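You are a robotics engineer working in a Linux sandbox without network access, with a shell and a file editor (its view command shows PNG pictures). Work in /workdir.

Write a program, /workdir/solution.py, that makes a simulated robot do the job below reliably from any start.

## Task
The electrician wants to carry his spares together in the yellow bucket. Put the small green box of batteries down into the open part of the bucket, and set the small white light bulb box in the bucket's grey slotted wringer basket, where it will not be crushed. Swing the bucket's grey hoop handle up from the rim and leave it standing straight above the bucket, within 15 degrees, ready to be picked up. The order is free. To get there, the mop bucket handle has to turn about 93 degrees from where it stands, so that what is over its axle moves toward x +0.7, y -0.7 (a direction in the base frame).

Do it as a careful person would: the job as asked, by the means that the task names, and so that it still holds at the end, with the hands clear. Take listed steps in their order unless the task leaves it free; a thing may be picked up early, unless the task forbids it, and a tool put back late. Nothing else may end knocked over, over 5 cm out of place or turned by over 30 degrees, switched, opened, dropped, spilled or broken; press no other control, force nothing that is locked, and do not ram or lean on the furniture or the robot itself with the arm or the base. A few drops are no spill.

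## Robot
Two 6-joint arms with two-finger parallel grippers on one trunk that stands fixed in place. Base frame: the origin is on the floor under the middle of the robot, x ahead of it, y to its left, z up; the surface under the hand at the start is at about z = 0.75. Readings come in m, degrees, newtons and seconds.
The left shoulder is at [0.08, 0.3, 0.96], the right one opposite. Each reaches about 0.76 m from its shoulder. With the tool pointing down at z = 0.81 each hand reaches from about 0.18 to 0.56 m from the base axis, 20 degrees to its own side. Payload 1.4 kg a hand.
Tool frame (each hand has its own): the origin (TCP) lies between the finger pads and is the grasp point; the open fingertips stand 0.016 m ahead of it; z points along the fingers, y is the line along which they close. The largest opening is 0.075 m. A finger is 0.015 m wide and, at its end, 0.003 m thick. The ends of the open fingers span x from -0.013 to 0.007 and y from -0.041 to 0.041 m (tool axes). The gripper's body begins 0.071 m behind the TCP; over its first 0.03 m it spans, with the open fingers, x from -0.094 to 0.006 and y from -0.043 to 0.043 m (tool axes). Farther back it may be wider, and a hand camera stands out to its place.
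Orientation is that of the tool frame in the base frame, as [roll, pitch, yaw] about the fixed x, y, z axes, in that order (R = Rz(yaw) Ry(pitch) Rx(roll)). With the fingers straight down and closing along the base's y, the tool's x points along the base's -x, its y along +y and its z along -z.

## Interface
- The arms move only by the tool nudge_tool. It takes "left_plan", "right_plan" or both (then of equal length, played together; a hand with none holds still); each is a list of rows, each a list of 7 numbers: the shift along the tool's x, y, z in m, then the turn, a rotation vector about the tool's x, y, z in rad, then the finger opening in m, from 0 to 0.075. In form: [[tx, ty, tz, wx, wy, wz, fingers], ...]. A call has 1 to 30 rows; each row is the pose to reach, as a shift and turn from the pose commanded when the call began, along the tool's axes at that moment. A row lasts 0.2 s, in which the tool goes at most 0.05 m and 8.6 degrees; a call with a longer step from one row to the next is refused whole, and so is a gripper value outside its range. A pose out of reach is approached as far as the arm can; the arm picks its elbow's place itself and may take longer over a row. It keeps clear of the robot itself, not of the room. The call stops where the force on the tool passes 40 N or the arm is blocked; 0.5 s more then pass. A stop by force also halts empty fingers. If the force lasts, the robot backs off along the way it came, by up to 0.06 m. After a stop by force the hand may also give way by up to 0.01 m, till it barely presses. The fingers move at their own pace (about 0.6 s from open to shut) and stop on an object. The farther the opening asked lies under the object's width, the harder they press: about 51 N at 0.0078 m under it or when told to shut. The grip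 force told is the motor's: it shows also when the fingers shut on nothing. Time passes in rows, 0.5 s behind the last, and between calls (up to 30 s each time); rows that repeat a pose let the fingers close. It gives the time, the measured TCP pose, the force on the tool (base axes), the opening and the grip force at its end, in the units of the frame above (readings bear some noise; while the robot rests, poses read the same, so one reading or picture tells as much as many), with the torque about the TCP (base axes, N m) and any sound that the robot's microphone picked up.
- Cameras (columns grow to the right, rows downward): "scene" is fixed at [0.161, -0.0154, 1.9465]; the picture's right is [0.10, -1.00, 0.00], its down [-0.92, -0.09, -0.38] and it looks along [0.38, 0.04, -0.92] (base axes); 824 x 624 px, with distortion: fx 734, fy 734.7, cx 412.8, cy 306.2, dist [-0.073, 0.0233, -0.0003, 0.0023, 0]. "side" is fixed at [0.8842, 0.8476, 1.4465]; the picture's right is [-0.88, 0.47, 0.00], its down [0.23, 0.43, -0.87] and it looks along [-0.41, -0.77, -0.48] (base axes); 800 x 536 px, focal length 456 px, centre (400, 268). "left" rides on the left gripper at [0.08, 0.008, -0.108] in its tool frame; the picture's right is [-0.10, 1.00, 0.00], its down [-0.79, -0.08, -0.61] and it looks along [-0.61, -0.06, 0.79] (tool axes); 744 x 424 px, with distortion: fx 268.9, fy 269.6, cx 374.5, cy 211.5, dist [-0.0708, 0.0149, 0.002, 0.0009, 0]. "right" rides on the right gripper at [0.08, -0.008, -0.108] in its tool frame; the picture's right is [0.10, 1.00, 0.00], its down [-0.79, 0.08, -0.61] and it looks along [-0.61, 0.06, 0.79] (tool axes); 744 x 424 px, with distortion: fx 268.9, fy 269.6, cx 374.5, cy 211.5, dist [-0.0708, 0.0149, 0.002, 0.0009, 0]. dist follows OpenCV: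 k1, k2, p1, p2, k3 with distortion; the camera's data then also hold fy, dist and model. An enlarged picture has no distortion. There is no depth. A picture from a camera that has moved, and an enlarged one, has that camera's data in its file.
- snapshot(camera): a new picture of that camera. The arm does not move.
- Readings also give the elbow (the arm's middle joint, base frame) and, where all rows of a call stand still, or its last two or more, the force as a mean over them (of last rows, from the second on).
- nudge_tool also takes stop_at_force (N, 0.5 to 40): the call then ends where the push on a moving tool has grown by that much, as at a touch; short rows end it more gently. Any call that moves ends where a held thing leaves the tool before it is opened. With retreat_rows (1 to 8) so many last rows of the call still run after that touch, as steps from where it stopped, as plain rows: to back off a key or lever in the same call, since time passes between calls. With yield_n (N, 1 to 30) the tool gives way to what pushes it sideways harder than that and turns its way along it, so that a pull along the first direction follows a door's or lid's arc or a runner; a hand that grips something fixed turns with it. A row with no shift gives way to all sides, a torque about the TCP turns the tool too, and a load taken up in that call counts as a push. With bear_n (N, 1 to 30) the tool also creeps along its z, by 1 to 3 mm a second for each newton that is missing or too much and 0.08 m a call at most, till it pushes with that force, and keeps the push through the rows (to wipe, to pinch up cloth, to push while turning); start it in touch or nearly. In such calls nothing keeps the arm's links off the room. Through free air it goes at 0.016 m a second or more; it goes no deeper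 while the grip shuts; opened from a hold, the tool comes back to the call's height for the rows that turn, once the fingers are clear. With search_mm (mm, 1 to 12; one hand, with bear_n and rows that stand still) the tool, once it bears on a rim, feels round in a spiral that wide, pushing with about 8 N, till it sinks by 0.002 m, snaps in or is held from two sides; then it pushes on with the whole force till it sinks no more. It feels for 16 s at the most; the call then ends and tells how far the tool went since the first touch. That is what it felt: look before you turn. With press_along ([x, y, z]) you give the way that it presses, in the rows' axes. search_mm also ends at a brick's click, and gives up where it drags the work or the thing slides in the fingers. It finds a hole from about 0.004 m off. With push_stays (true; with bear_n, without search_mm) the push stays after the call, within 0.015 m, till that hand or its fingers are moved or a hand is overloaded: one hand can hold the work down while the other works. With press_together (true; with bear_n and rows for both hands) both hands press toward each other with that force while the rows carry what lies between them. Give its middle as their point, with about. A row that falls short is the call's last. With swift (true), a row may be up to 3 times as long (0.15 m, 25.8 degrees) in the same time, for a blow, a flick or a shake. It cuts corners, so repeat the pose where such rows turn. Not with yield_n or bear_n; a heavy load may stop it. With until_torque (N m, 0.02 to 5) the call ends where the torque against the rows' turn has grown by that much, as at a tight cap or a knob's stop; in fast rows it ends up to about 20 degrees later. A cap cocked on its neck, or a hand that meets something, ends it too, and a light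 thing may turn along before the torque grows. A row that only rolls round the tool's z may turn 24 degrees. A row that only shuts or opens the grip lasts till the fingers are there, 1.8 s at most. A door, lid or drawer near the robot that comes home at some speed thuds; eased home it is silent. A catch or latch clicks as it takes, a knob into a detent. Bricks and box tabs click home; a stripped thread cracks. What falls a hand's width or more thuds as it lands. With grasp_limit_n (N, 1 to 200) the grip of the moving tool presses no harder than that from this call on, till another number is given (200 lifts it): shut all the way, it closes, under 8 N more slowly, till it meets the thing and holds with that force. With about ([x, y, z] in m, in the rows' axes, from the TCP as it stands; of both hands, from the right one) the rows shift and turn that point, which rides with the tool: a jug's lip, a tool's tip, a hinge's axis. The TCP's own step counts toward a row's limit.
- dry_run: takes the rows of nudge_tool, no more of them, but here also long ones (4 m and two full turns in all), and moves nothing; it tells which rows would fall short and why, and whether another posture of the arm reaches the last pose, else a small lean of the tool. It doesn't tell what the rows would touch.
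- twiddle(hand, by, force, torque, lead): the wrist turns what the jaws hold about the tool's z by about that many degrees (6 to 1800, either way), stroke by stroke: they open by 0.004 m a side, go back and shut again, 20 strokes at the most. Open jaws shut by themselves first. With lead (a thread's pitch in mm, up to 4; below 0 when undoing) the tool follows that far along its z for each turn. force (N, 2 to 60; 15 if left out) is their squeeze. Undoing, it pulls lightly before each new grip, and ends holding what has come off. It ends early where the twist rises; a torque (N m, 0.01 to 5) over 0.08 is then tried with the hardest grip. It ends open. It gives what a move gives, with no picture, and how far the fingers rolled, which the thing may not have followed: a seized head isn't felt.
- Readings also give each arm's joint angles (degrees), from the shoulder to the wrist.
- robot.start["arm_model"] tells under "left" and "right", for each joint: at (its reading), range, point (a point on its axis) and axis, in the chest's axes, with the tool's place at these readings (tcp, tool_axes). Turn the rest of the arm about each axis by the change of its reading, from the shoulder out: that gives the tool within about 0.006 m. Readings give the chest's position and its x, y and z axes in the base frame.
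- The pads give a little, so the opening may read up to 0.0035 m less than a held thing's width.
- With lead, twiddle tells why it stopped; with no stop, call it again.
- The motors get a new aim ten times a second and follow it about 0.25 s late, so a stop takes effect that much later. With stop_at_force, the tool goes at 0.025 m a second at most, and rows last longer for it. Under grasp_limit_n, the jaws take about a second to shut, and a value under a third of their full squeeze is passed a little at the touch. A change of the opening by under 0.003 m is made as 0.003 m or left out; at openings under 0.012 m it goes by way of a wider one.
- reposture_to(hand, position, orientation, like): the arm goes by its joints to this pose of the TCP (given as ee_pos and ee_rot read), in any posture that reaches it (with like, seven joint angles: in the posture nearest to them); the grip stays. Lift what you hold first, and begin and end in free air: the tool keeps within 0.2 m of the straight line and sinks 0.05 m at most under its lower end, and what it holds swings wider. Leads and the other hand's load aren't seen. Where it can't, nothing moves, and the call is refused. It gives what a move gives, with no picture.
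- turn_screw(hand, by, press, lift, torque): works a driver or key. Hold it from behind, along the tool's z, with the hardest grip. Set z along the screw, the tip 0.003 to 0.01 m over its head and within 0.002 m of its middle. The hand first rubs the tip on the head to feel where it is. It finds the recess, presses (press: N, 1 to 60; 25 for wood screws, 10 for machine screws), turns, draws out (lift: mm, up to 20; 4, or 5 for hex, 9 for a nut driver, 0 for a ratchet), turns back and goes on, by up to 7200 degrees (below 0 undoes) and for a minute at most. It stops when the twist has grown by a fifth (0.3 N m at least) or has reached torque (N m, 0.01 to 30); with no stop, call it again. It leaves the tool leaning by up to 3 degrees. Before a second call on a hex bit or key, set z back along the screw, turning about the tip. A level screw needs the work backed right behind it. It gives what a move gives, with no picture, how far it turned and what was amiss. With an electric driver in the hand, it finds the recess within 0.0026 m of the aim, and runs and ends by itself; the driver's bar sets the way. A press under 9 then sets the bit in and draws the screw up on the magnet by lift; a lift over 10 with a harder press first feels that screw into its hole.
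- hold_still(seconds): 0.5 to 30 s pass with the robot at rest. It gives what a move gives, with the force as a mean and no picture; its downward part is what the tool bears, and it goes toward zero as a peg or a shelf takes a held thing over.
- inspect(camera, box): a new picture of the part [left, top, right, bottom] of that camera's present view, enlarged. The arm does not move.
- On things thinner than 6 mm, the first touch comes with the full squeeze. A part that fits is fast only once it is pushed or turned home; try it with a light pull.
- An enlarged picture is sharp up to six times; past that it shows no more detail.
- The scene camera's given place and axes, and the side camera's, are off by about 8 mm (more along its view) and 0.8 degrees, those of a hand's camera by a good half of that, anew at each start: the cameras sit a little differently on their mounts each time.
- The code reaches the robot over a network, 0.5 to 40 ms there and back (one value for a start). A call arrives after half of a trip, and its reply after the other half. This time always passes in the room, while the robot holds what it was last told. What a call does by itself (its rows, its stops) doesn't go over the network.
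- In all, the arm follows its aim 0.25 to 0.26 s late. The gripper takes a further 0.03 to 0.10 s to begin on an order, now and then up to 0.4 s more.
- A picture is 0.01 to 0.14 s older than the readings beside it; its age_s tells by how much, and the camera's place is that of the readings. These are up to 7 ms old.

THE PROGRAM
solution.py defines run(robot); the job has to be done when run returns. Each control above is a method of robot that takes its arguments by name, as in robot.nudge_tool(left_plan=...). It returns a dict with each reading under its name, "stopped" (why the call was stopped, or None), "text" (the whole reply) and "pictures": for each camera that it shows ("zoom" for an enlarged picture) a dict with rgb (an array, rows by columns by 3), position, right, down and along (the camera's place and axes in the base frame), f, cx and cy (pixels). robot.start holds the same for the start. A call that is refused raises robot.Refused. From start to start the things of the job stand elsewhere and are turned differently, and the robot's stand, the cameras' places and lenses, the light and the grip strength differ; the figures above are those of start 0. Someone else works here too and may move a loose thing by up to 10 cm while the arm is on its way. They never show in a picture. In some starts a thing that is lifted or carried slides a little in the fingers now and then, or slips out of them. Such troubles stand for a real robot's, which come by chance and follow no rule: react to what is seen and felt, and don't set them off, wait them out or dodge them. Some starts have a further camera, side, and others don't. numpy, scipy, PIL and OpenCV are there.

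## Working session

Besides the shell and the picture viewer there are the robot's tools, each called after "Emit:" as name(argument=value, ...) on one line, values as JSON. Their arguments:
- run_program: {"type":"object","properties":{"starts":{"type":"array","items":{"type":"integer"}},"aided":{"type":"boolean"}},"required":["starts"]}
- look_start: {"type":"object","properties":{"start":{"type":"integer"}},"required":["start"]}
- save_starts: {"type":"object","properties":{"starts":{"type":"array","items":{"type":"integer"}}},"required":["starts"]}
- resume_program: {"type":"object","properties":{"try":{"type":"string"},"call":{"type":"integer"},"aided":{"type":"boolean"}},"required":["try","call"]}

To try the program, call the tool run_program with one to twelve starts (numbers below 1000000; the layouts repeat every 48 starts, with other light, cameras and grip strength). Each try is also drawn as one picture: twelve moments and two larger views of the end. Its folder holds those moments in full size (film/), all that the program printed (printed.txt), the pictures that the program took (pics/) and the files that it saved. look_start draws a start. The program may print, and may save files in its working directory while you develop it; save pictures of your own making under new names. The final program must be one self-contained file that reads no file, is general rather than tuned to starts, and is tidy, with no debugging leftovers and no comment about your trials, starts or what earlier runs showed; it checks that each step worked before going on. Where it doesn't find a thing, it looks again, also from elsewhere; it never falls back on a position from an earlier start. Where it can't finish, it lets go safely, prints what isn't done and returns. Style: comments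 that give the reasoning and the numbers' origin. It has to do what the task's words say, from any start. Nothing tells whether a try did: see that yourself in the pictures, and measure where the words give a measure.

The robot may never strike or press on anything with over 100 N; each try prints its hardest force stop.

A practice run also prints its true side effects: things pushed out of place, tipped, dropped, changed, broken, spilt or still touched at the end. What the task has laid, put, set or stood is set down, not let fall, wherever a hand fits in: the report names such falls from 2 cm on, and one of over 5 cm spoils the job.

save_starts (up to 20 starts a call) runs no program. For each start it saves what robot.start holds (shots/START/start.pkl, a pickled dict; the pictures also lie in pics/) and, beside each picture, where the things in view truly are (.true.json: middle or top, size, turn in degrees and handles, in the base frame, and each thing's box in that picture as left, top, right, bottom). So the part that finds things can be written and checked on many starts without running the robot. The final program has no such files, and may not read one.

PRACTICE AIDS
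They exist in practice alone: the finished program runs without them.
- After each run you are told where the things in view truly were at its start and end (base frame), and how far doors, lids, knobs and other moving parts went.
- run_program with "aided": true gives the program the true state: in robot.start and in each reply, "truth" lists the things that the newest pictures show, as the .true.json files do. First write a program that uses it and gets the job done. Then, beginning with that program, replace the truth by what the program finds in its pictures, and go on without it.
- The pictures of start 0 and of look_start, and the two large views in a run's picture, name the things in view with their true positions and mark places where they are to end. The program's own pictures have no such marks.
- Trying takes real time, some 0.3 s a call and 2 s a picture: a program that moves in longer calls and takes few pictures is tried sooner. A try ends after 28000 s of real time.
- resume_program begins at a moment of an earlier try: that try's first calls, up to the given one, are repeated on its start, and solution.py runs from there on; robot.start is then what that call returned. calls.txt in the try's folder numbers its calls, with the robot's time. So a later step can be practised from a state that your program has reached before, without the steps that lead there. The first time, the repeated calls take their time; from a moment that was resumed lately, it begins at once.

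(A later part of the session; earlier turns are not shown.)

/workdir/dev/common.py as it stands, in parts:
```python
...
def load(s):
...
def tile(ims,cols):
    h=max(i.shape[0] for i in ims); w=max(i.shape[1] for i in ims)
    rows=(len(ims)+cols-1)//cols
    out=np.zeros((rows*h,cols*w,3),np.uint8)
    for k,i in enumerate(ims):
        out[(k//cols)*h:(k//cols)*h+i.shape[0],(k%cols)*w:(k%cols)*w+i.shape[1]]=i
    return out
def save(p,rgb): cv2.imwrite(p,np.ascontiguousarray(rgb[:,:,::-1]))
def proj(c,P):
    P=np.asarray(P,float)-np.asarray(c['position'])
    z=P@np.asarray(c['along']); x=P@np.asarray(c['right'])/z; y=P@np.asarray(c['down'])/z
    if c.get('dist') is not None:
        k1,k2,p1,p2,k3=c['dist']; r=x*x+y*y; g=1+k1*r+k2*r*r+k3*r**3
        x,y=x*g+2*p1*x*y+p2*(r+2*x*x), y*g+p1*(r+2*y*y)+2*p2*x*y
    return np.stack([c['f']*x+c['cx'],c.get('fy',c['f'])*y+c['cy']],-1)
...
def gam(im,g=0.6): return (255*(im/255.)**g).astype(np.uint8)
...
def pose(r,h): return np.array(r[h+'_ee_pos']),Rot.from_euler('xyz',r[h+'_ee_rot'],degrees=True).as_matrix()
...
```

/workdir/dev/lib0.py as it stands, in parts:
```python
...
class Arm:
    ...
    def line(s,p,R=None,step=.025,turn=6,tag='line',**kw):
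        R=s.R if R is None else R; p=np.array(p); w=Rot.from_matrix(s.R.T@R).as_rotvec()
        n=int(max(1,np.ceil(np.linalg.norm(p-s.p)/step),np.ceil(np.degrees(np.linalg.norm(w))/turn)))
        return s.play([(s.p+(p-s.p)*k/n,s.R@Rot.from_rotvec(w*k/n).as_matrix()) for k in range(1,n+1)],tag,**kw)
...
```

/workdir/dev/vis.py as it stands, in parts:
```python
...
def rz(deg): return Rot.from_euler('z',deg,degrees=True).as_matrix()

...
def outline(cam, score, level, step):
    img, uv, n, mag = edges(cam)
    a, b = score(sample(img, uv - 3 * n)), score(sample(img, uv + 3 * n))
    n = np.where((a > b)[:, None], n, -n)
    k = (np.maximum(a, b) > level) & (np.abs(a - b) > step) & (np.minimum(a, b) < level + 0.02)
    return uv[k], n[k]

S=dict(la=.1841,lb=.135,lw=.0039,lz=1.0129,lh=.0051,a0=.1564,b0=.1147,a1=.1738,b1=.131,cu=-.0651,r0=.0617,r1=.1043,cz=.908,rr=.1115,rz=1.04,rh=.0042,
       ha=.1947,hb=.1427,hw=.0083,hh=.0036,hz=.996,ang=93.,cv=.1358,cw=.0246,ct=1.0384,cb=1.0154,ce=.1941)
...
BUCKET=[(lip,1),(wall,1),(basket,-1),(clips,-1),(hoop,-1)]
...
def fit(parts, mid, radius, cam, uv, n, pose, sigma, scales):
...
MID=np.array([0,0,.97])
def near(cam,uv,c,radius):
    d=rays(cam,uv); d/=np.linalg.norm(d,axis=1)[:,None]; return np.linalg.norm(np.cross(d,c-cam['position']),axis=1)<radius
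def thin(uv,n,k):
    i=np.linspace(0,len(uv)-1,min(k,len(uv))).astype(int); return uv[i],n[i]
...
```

View /workdir/dev/a.png

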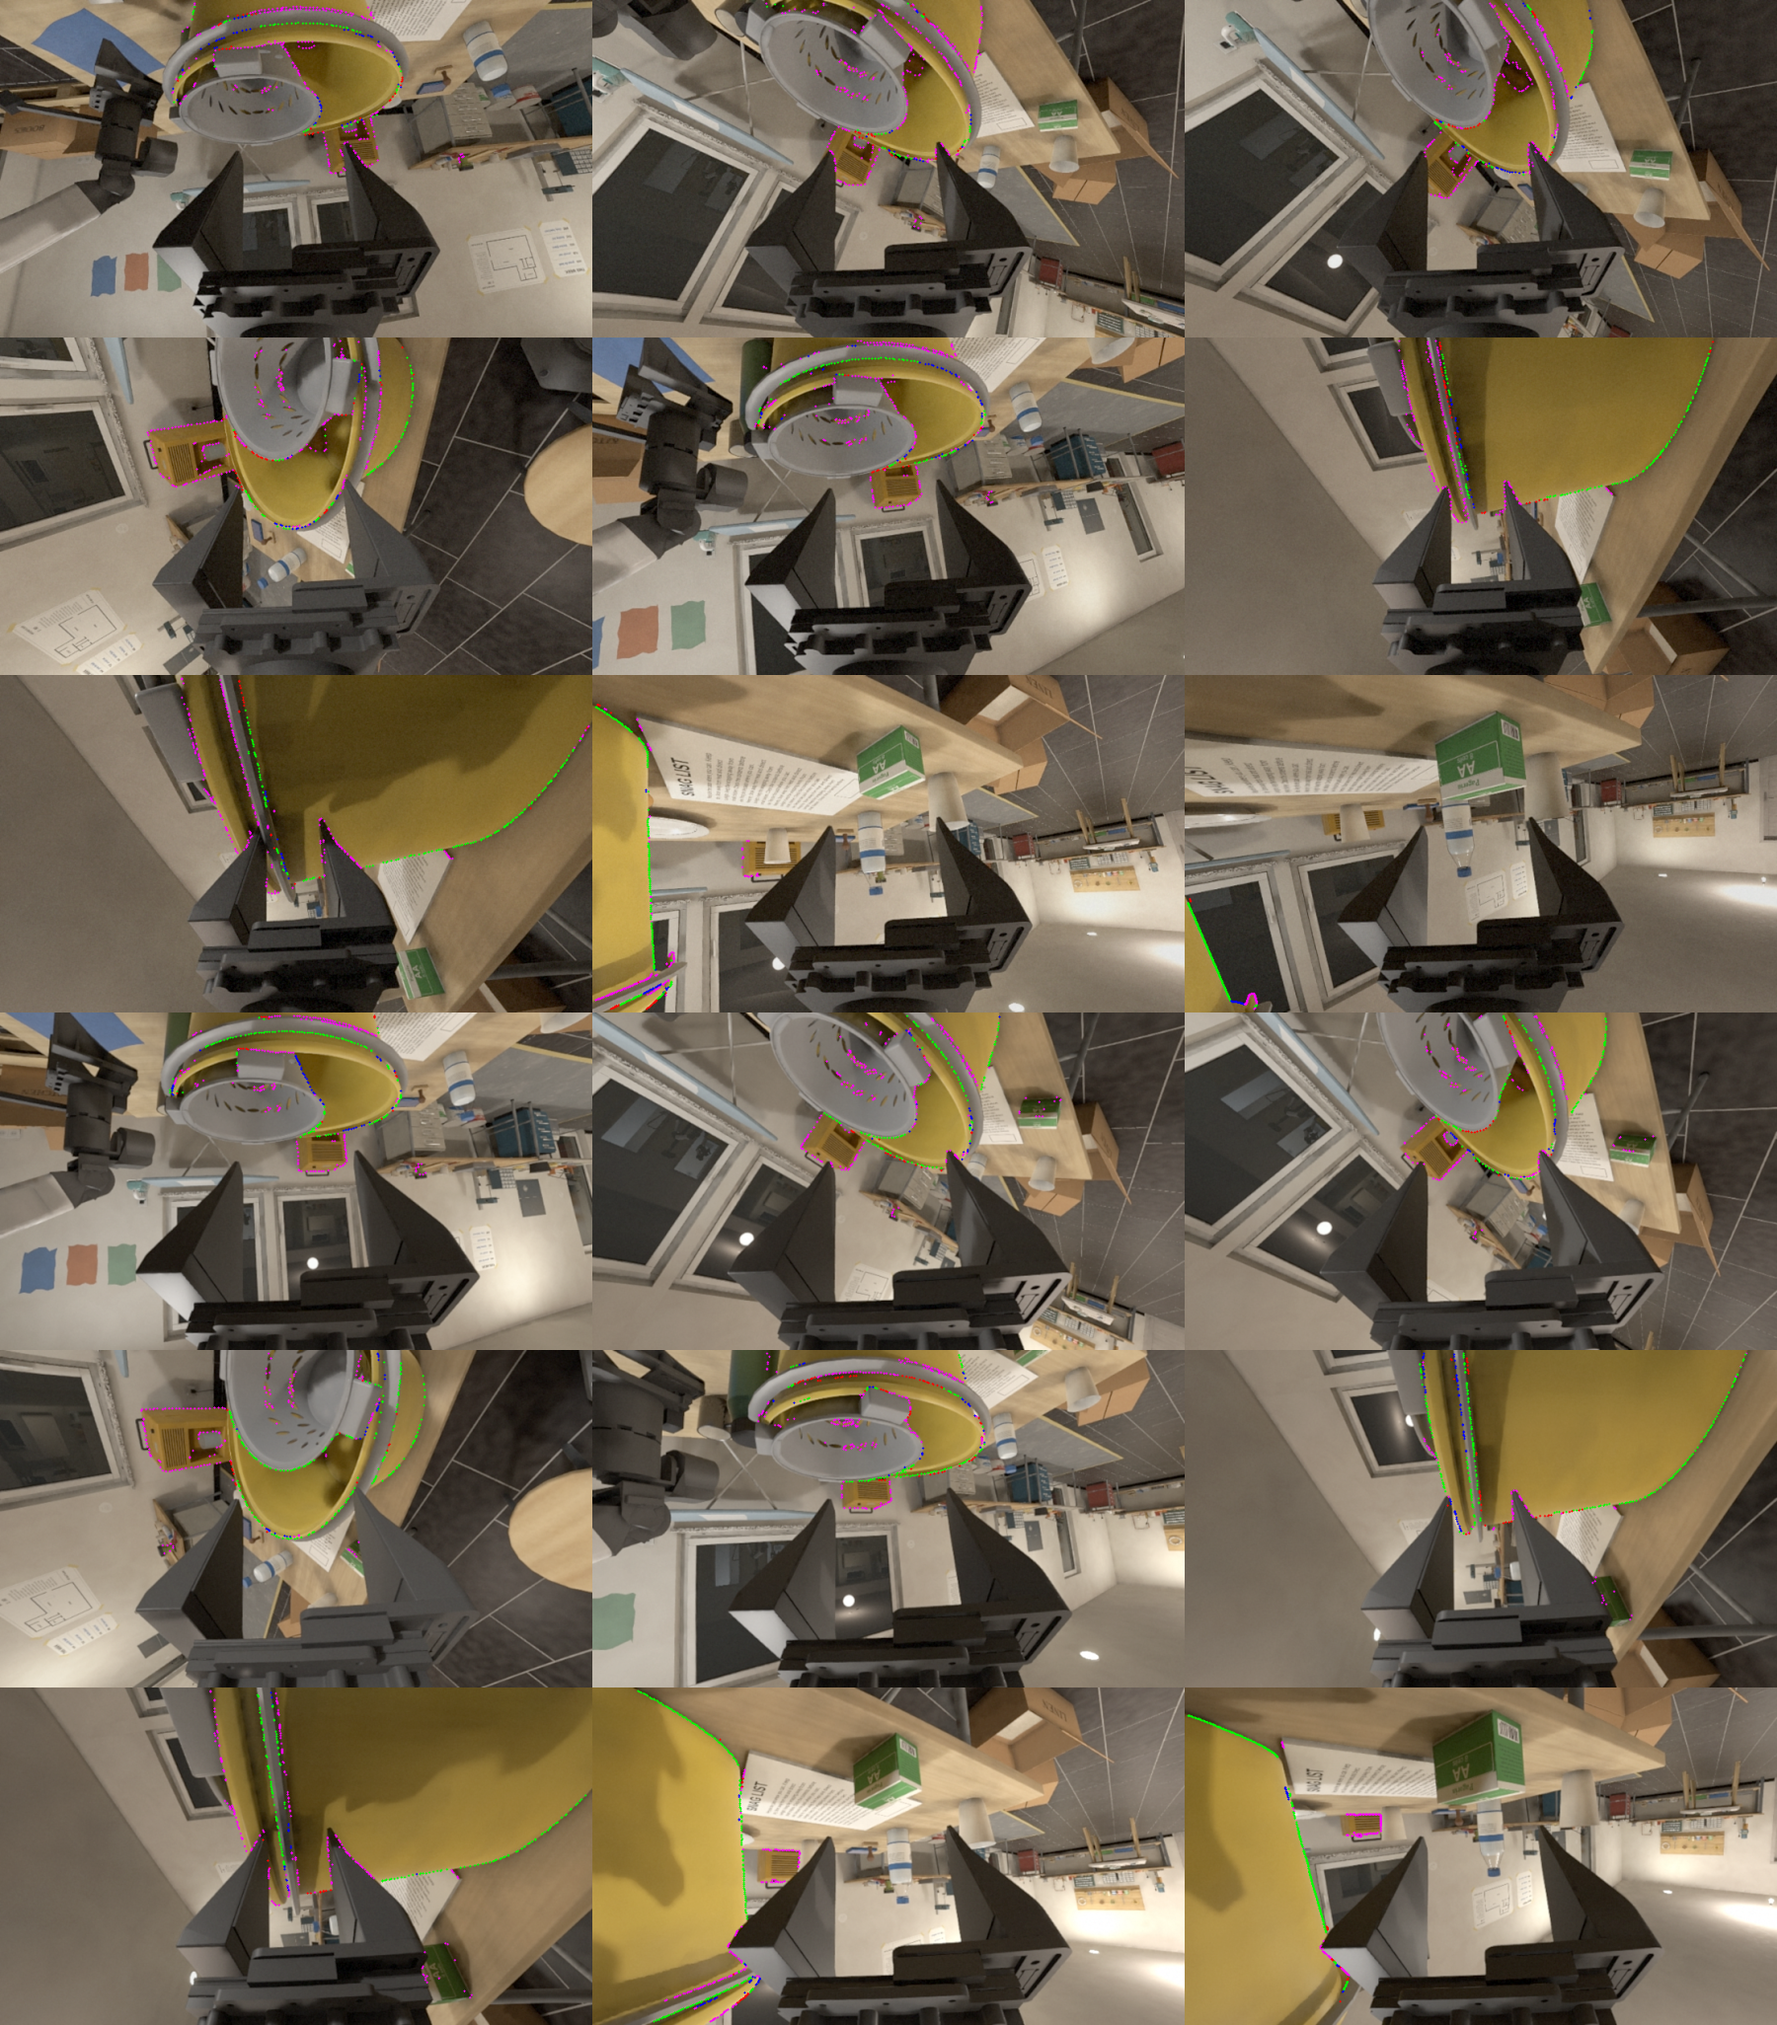

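```bash
cd /workdir/dev && cat > t5.py <<'E'
from common import *
from vis import *
print({tuple(load(s)[1]['mop bucket']['size']) for s in range(48)},{tuple(load(s)[1]['bulb box']['size']) for s in range(48) if 'bulb box' in load(s)[1]})
ims=[]
def curves():
    t=np.linspace(0,2*np.pi,200); e=lambda a,b,z,cu=0:np.stack([cu+a*np.cos(t),b*np.sin(t),0*t+z],1)
    h=np.linspace(0,np.pi,100); H=lambda d,o:np.stack([(S['ha']+d)*np.cos(h),(S['hb']+d)*np.sin(h)*.9986,.996+o-.052*(S['hb']+d)*np.sin(h)],1)
    return [e(S['la']+.004,S['lb']+.004,1.016),e(S['rr'],S['rr'],1.043,-.065),e(S['a0'],S['b0'],.75),H(.008,0),H(-.008,0)]
for s,t in ((22,'v0'),(22,'v3'),(18,'v0'),(18,'v3')):
    st,tr=load(s); B=np.array(tr['mop bucket']['centre'])*[1,1,0]; R0=rz(45)
    a,r=pickle.load(open(f'../runs/011_start{s}/shot_{t}.pkl','rb')); k,c=list(r['pictures'].items())[0]
    print({k:v for k,v in c.items() if k!='rgb'})
    c={k:(np.array(v) if isinstance(v,list) else v) for k,v in c.items()}
    uv,n=outline(c,yellowness,.18,.07); k=near(c,uv,B+MID,.28); uv,n=thin(uv[k],n[k],400)
    (p,R),res=fit(BUCKET,MID,.28,c,uv,n,(B,R0),np.array([.03]*3+[.1]*3),[16,12,8,6,4,3,2,2,1.5,1,1,1,1])
    im=cv2.resize(gam(c['rgb'],.7)[:260,200:540],None,fx=2.7,fy=2.7,interpolation=cv2.INTER_CUBIC)
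    for C in curves():
        for q in (proj(c,p+C@R.T)-[200,0]+.5)*2.7-.5: cv2.circle(im,tuple(int(round(x)) for x in q),1,(255,0,0),-1)
    ims.append(im)
save('a.png',tile(ims,2))
E
python3 t5.py
```

```text
{(0.376, 0.273, 0.29)} {(0.05, 0.05, 0.1)}
{'position': array([0.295 , 0.1396, 1.209 ]), 'right': array([0.65  , 0.7574, 0.0619]), 'down': array([ 0.1017, -0.1674,  0.9806]), 'along': array([ 0.7531, -0.6311, -0.1858]), 'f': 268.9, 'cx': 374.5, 'cy': 211.5, 'fy': 269.6, 'dist': array([-0.0708,  0.0149,  0.002 ,  0.0009,  0.    ]), 'model': 'radial', 'age_s': 0.03}
{'position': array([0.3181, 0.0642, 1.2468]), 'right': array([-0.5812,  0.3982, -0.7096]), 'down': array([0.2514, 0.9174, 0.3088]), 'along': array([ 0.774 ,  0.0011, -0.6333]), 'f': 268.9, 'cx': 374.5, 'cy': 211.5, 'fy': 269.6, 'dist': array([-0.0708,  0.0149,  0.002 ,  0.0009,  0.    ]), 'model': 'radial', 'age_s': 0.035}
{'position': array([0.3507, 0.1532, 1.1919]), 'right': array([0.5356, 0.8418, 0.0679]), 'down': array([ 0.0575, -0.1166,  0.9915]), 'along': array([ 0.8425, -0.5271, -0.1108]), 'f': 268.9, 'cx': 374.5, 'cy': 211.5, 'fy': 269.6, 'dist': array([-0.0708,  0.0149,  0.002 ,  0.0009,  0.    ]), 'model': 'radial', 'age_s': 0.046}
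{'position': array([0.4121, 0.0744, 1.2444]), 'right': array([-0.6205,  0.3368, -0.7082]), 'down': array([0.1514, 0.9375, 0.3133]), 'along': array([ 0.7695,  0.0872, -0.6326]), 'f': 268.9, 'cx': 374.5, 'cy': 211.5, 'fy': 269.6, 'dist': array([-0.0708,  0.0149,  0.002 ,  0.0009,  0.    ]), 'model': 'radial', 'age_s': 0.033}
```

View /workdir/dev/a.png

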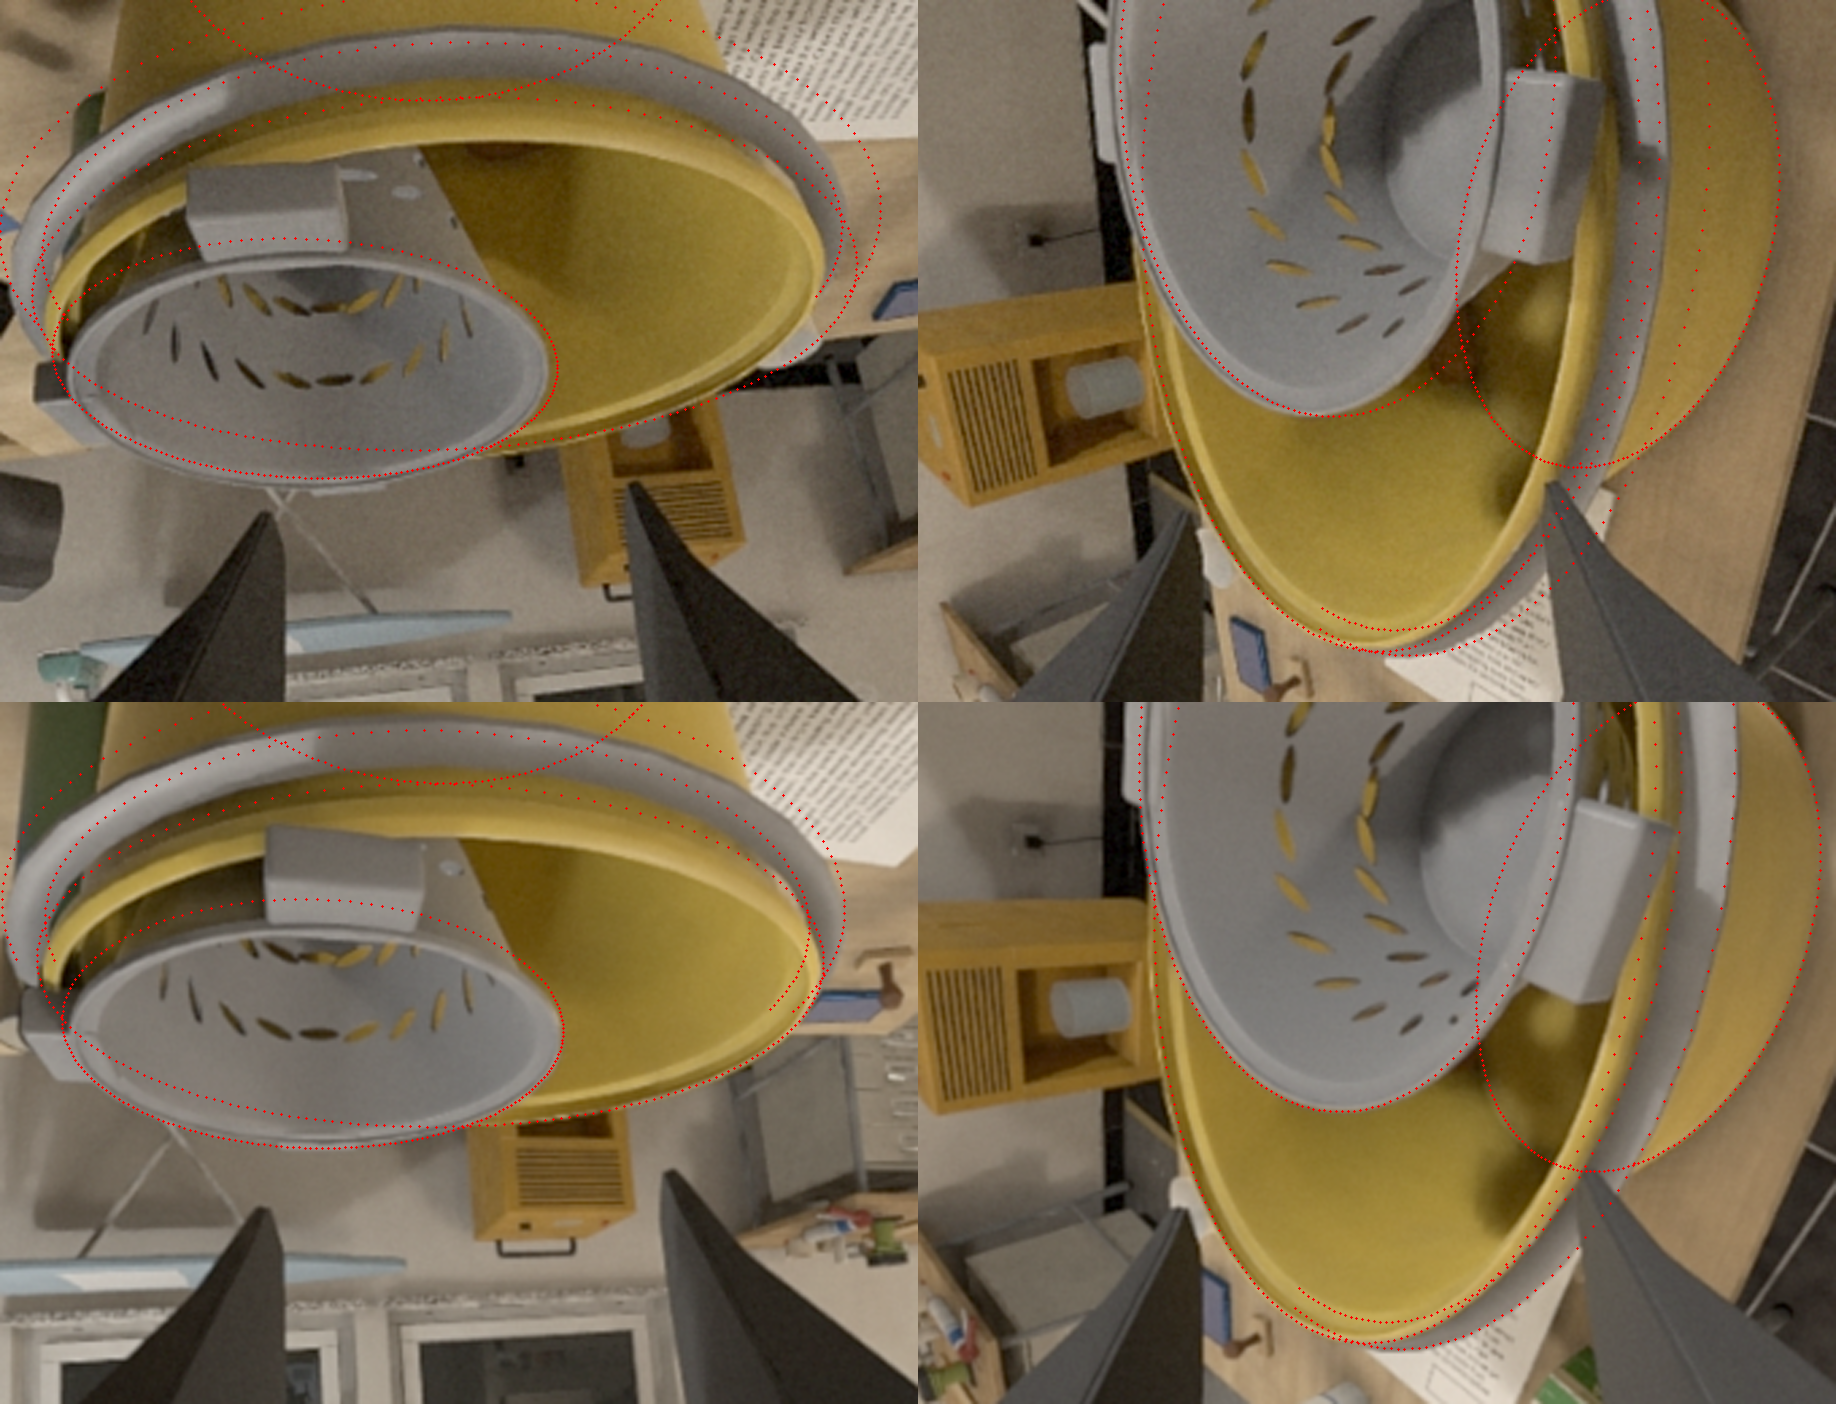

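```bash
cd /workdir/dev && cat > t6.py <<'E'
from common import *
np.set_printoptions(suppress=True,linewidth=220,precision=3)
for s in (0,1,2,3,4,5,6,7,18,22,41):
    st,tr=load(s)
    for h in ('left','right'):
        c=st['pictures'][h]; p,R=pose(st,h)
        print(s,h,c['rgb'].shape,c['f'],c.get('fy'),c['cx'],c['cy'],c.get('dist'),c.get('model'),R.T@(np.array(c['position'])-p),R.T@c['along'],R.T@c['right'])
    c=st['pictures']['scene']; print('   scene',c['rgb'].shape,c['f'],c['cx'],c['cy'],c.get('dist'),c.get('model'))
ims=[]
for s in (0,1,2,3,18,22):
    st,tr=load(s); c=st['pictures']['left']; p,R=pose(st,'left'); im=gam(c['rgb'],.6).copy()
    for P in ([.007,.0375,.016],[.007,-.0375,.016],[-.013,.0375,.016],[-.013,-.0375,.016],[.006,.043,-.071],[.006,-.043,-.071]):
        cv2.circle(im,tuple(int(round(x)) for x in proj(c,p+R@P)),2,(255,0,0),-1)
    ims.append(im)
save('a.png',tile(ims,2))
E
python3 t6.py
```

```text
0 left (424, 744, 3) 268.9 269.6 374.5 211.5 [-0.071  0.015  0.002  0.001  0.   ] radial [ 0.078  0.007 -0.108] [-0.609 -0.06   0.791] [-0.098  0.995 -0.   ]
0 right (424, 744, 3) 268.9 269.6 374.5 211.5 [-0.071  0.015  0.002  0.001  0.   ] radial [ 0.081 -0.007 -0.107] [-0.61  0.06  0.79] [ 0.096  0.995 -0.001]
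   scene (624, 824, 3) 734.0 412.8 306.2 [-0.073  0.023 -0.     0.002  0.   ] radial
1 left (424, 744, 3) 268.9 269.6 374.5 211.5 [-0.071  0.015  0.002  0.001  0.   ] radial [ 0.078  0.008 -0.108] [-0.609 -0.06   0.791] [-0.098  0.995  0.   ]
1 right (424, 744, 3) 268.9 269.6 374.5 211.5 [-0.071  0.015  0.002  0.001  0.   ] radial [ 0.081 -0.008 -0.107] [-0.61   0.059  0.79 ] [0.097 0.995 0.001]
   scene (624, 824, 3) 698.1 412.8 306.2 [-0.073  0.023 -0.     0.002  0.   ] radial
2 left (424, 744, 3) 268.9 269.6 374.5 211.5 [-0.071  0.015  0.002  0.001  0.   ] radial [ 0.079  0.009 -0.108] [-0.608 -0.059  0.792] [-0.099  0.995 -0.001]
2 right (424, 744, 3) 268.9 269.6 374.5 211.5 [-0.071  0.015  0.002  0.001  0.   ] radial [ 0.081 -0.009 -0.107] [-0.609  0.059  0.791] [ 0.096  0.995 -0.   ]
   scene (624, 824, 3) 563.7 412.8 306.2 [-0.073  0.023 -0.     0.002  0.   ] radial
3 left (424, 744, 3) 268.9 269.6 374.5 211.5 [-0.071  0.015  0.002  0.001  0.   ] radial [ 0.079  0.007 -0.108] [-0.609 -0.06   0.791] [-0.096  0.995  0.001]
3 right (424, 744, 3) 268.9 269.6 374.5 211.5 [-0.071  0.015  0.002  0.001  0.   ] radial [ 0.081 -0.007 -0.107] [-0.61  0.06  0.79] [0.099 0.995 0.001]
   scene (624, 824, 3) 780.4 412.8 306.2 [-0.073  0.023 -0.     0.002  0.   ] radial
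4 left (424, 744, 3) 268.9 269.6 374.5 211.5 [-0.071  0.015  0.002  0.001  0.   ] radial [ 0.081  0.008 -0.108] [-0.61 -0.06  0.79] [-0.099  0.995 -0.001]
4 right (424, 744, 3) 268.9 269.6 374.5 211.5 [-0.071  0.015  0.002  0.001  0.   ] radial [ 0.078 -0.008 -0.107] [-0.609  0.06   0.791] [ 0.098  0.995 -0.   ]
   scene (624, 824, 3) 594.4 412.8 306.2 [-0.073  0.023 -0.     0.002  0.   ] radial
5 left (424, 744, 3) 268.9 269.6 374.5 211.5 [-0.071  0.015  0.002  0.001  0.   ] radial [ 0.08   0.007 -0.108] [-0.609 -0.06   0.791] [-0.097  0.995  0.001]
5 right (424, 744, 3) 268.9 269.6 374.5 211.5 [-0.071  0.015  0.002  0.001  0.   ] radial [ 0.079 -0.007 -0.107] [-0.608  0.06   0.791] [0.099 0.995 0.   ]
   scene (624, 824, 3) 720.3 412.8 306.2 [-0.073  0.023 -0.     0.002  0.   ] radial
6 left (424, 744, 3) 268.9 269.6 374.5 211.5 [-0.071  0.015  0.002  0.001  0.   ] radial [ 0.079  0.009 -0.108] [-0.609 -0.06   0.791] [-0.099  0.995 -0.   ]
6 right (424, 744, 3) 268.9 269.6 374.5 211.5 [-0.071  0.015  0.002  0.001  0.   ] radial [ 0.08  -0.009 -0.107] [-0.61   0.059  0.79 ] [0.096 0.995 0.   ]
   scene (624, 824, 3) 780.4 412.8 306.2 [-0.073  0.023 -0.     0.002  0.   ] radial
7 left (424, 744, 3) 268.9 269.6 374.5 211.5 [-0.071  0.015  0.002  0.001  0.   ] radial [ 0.08   0.009 -0.108] [-0.609 -0.059  0.791] [-0.097  0.995 -0.   ]
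7 right (424, 744, 3) 268.9 269.6 374.5 211.5 [-0.071  0.015  0.002  0.001  0.   ] radial [ 0.08  -0.009 -0.107] [-0.609  0.061  0.791] [ 0.099  0.995 -0.   ]
   scene (624, 824, 3) 645.5 412.8 306.2 [-0.073  0.023 -0.     0.002  0.   ] radial
18 left (424, 744, 3) 268.9 269.6 374.5 211.5 [-0.071  0.015  0.002  0.001  0.   ] radial [ 0.079  0.008 -0.108] [-0.609 -0.06   0.791] [-0.098  0.995 -0.001]
18 right (424, 744, 3) 268.9 269.6 374.5 211.5 [-0.071  0.015  0.002  0.001  0.   ] radial [ 0.081 -0.008 -0.107] [-0.61   0.058  0.79 ] [0.096 0.995 0.   ]
   scene (624, 824, 3) 685.7 412.8 306.2 [-0.073  0.023 -0.     0.002  0.   ] radial
22 left (424, 744, 3) 268.9 269.6 374.5 211.5 [-0.071  0.015  0.002  0.001  0.   ] radial [ 0.079  0.008 -0.108] [-0.609 -0.062  0.791] [-0.098  0.995  0.003]
22 right (424, 744, 3) 268.9 269.6 374.5 211.5 [-0.071  0.015  0.002  0.001  0.   ] radial [ 0.081 -0.007 -0.107] [-0.608  0.058  0.792] [0.097 0.995 0.002]
   scene (624, 824, 3) 612.7 412.8 306.2 [-0.073  0.023 -0.     0.002  0.   ] radial
41 left (424, 744, 3) 268.9 269.6 374.5 211.5 [-0.071  0.015  0.002  0.001  0.   ] radial [ 0.08   0.007 -0.108] [-0.611 -0.061  0.789] [-0.098  0.995  0.001]
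41 right (424, 744, 3) 268.9 269.6 374.5 211.5 [-0.071  0.015  0.002  0.001  0.   ] radial [ 0.08  -0.007 -0.107] [-0.61   0.059  0.79 ] [0.098 0.995 0.001]
   scene (624, 824, 3) 724.5 412.8 306.2 [-0.073  0.023 -0.     0.002  0.   ] radial
```

View /workdir/dev/a.png

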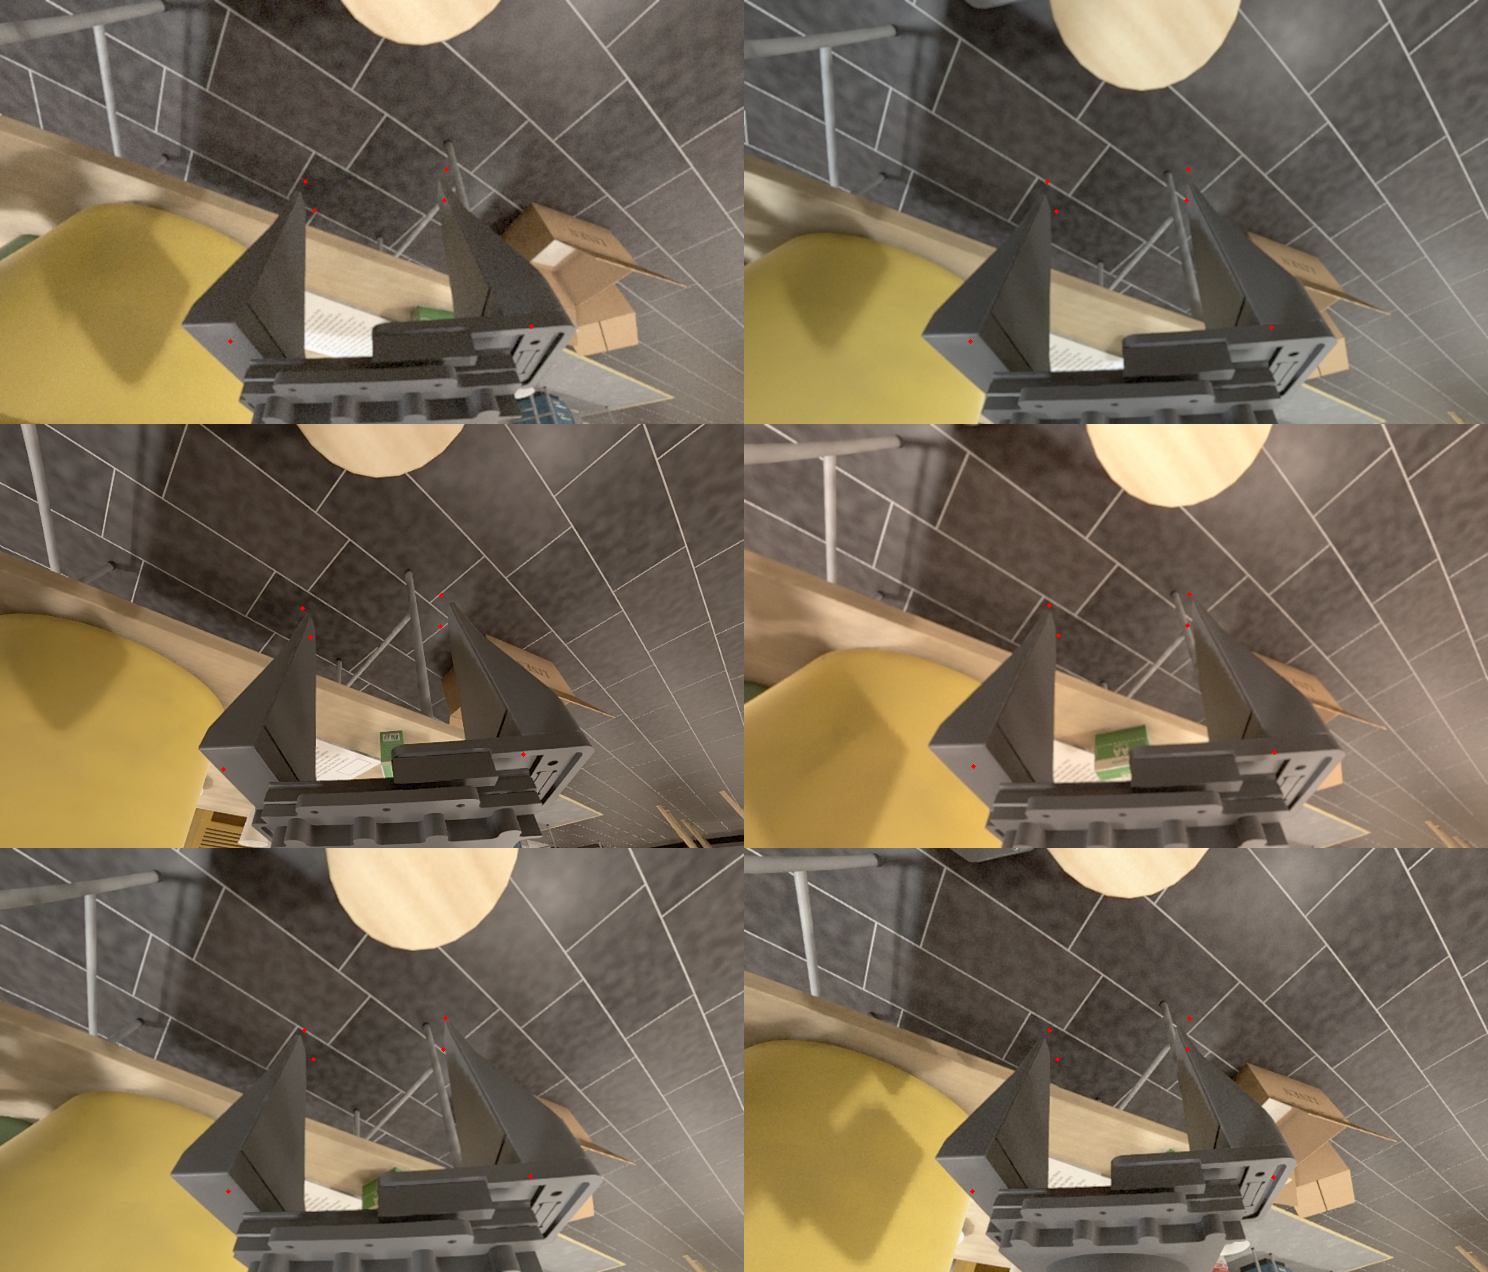

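```bash
cd /workdir/dev && cat > t7.py <<'E'
from common import *
ims=[]
for s,t in ((18,'bat1'),(18,'bulb5')):
    a,r=pickle.load(open(f'../runs/011_start{s}/shot_{t}.pkl','rb')); k,c=list(r['pictures'].items())[0]
    im=cv2.resize(gam(c['rgb'],.5)[160:424,150:630],None,fx=3.6,fy=3.6,interpolation=cv2.INTER_CUBIC)
    for x in range(150,630,50): cv2.putText(im,str(x),(int((x-150+.5)*3.6),14),0,.5,(255,0,0),1); cv2.line(im,(int((x-150+.5)*3.6),0),(int((x-150+.5)*3.6),25),(255,0,0))
    for y in range(200,424,50): cv2.putText(im,str(y),(0,int((y-160+.5)*3.6)),0,.5,(255,0,0),1); cv2.line(im,(0,int((y-160+.5)*3.6)),(40,int((y-160+.5)*3.6)),(255,0,0))
    ims.append(im)
save('a.png',tile(ims,1))
E
python3 t7.py
```

```text
(no output)
```

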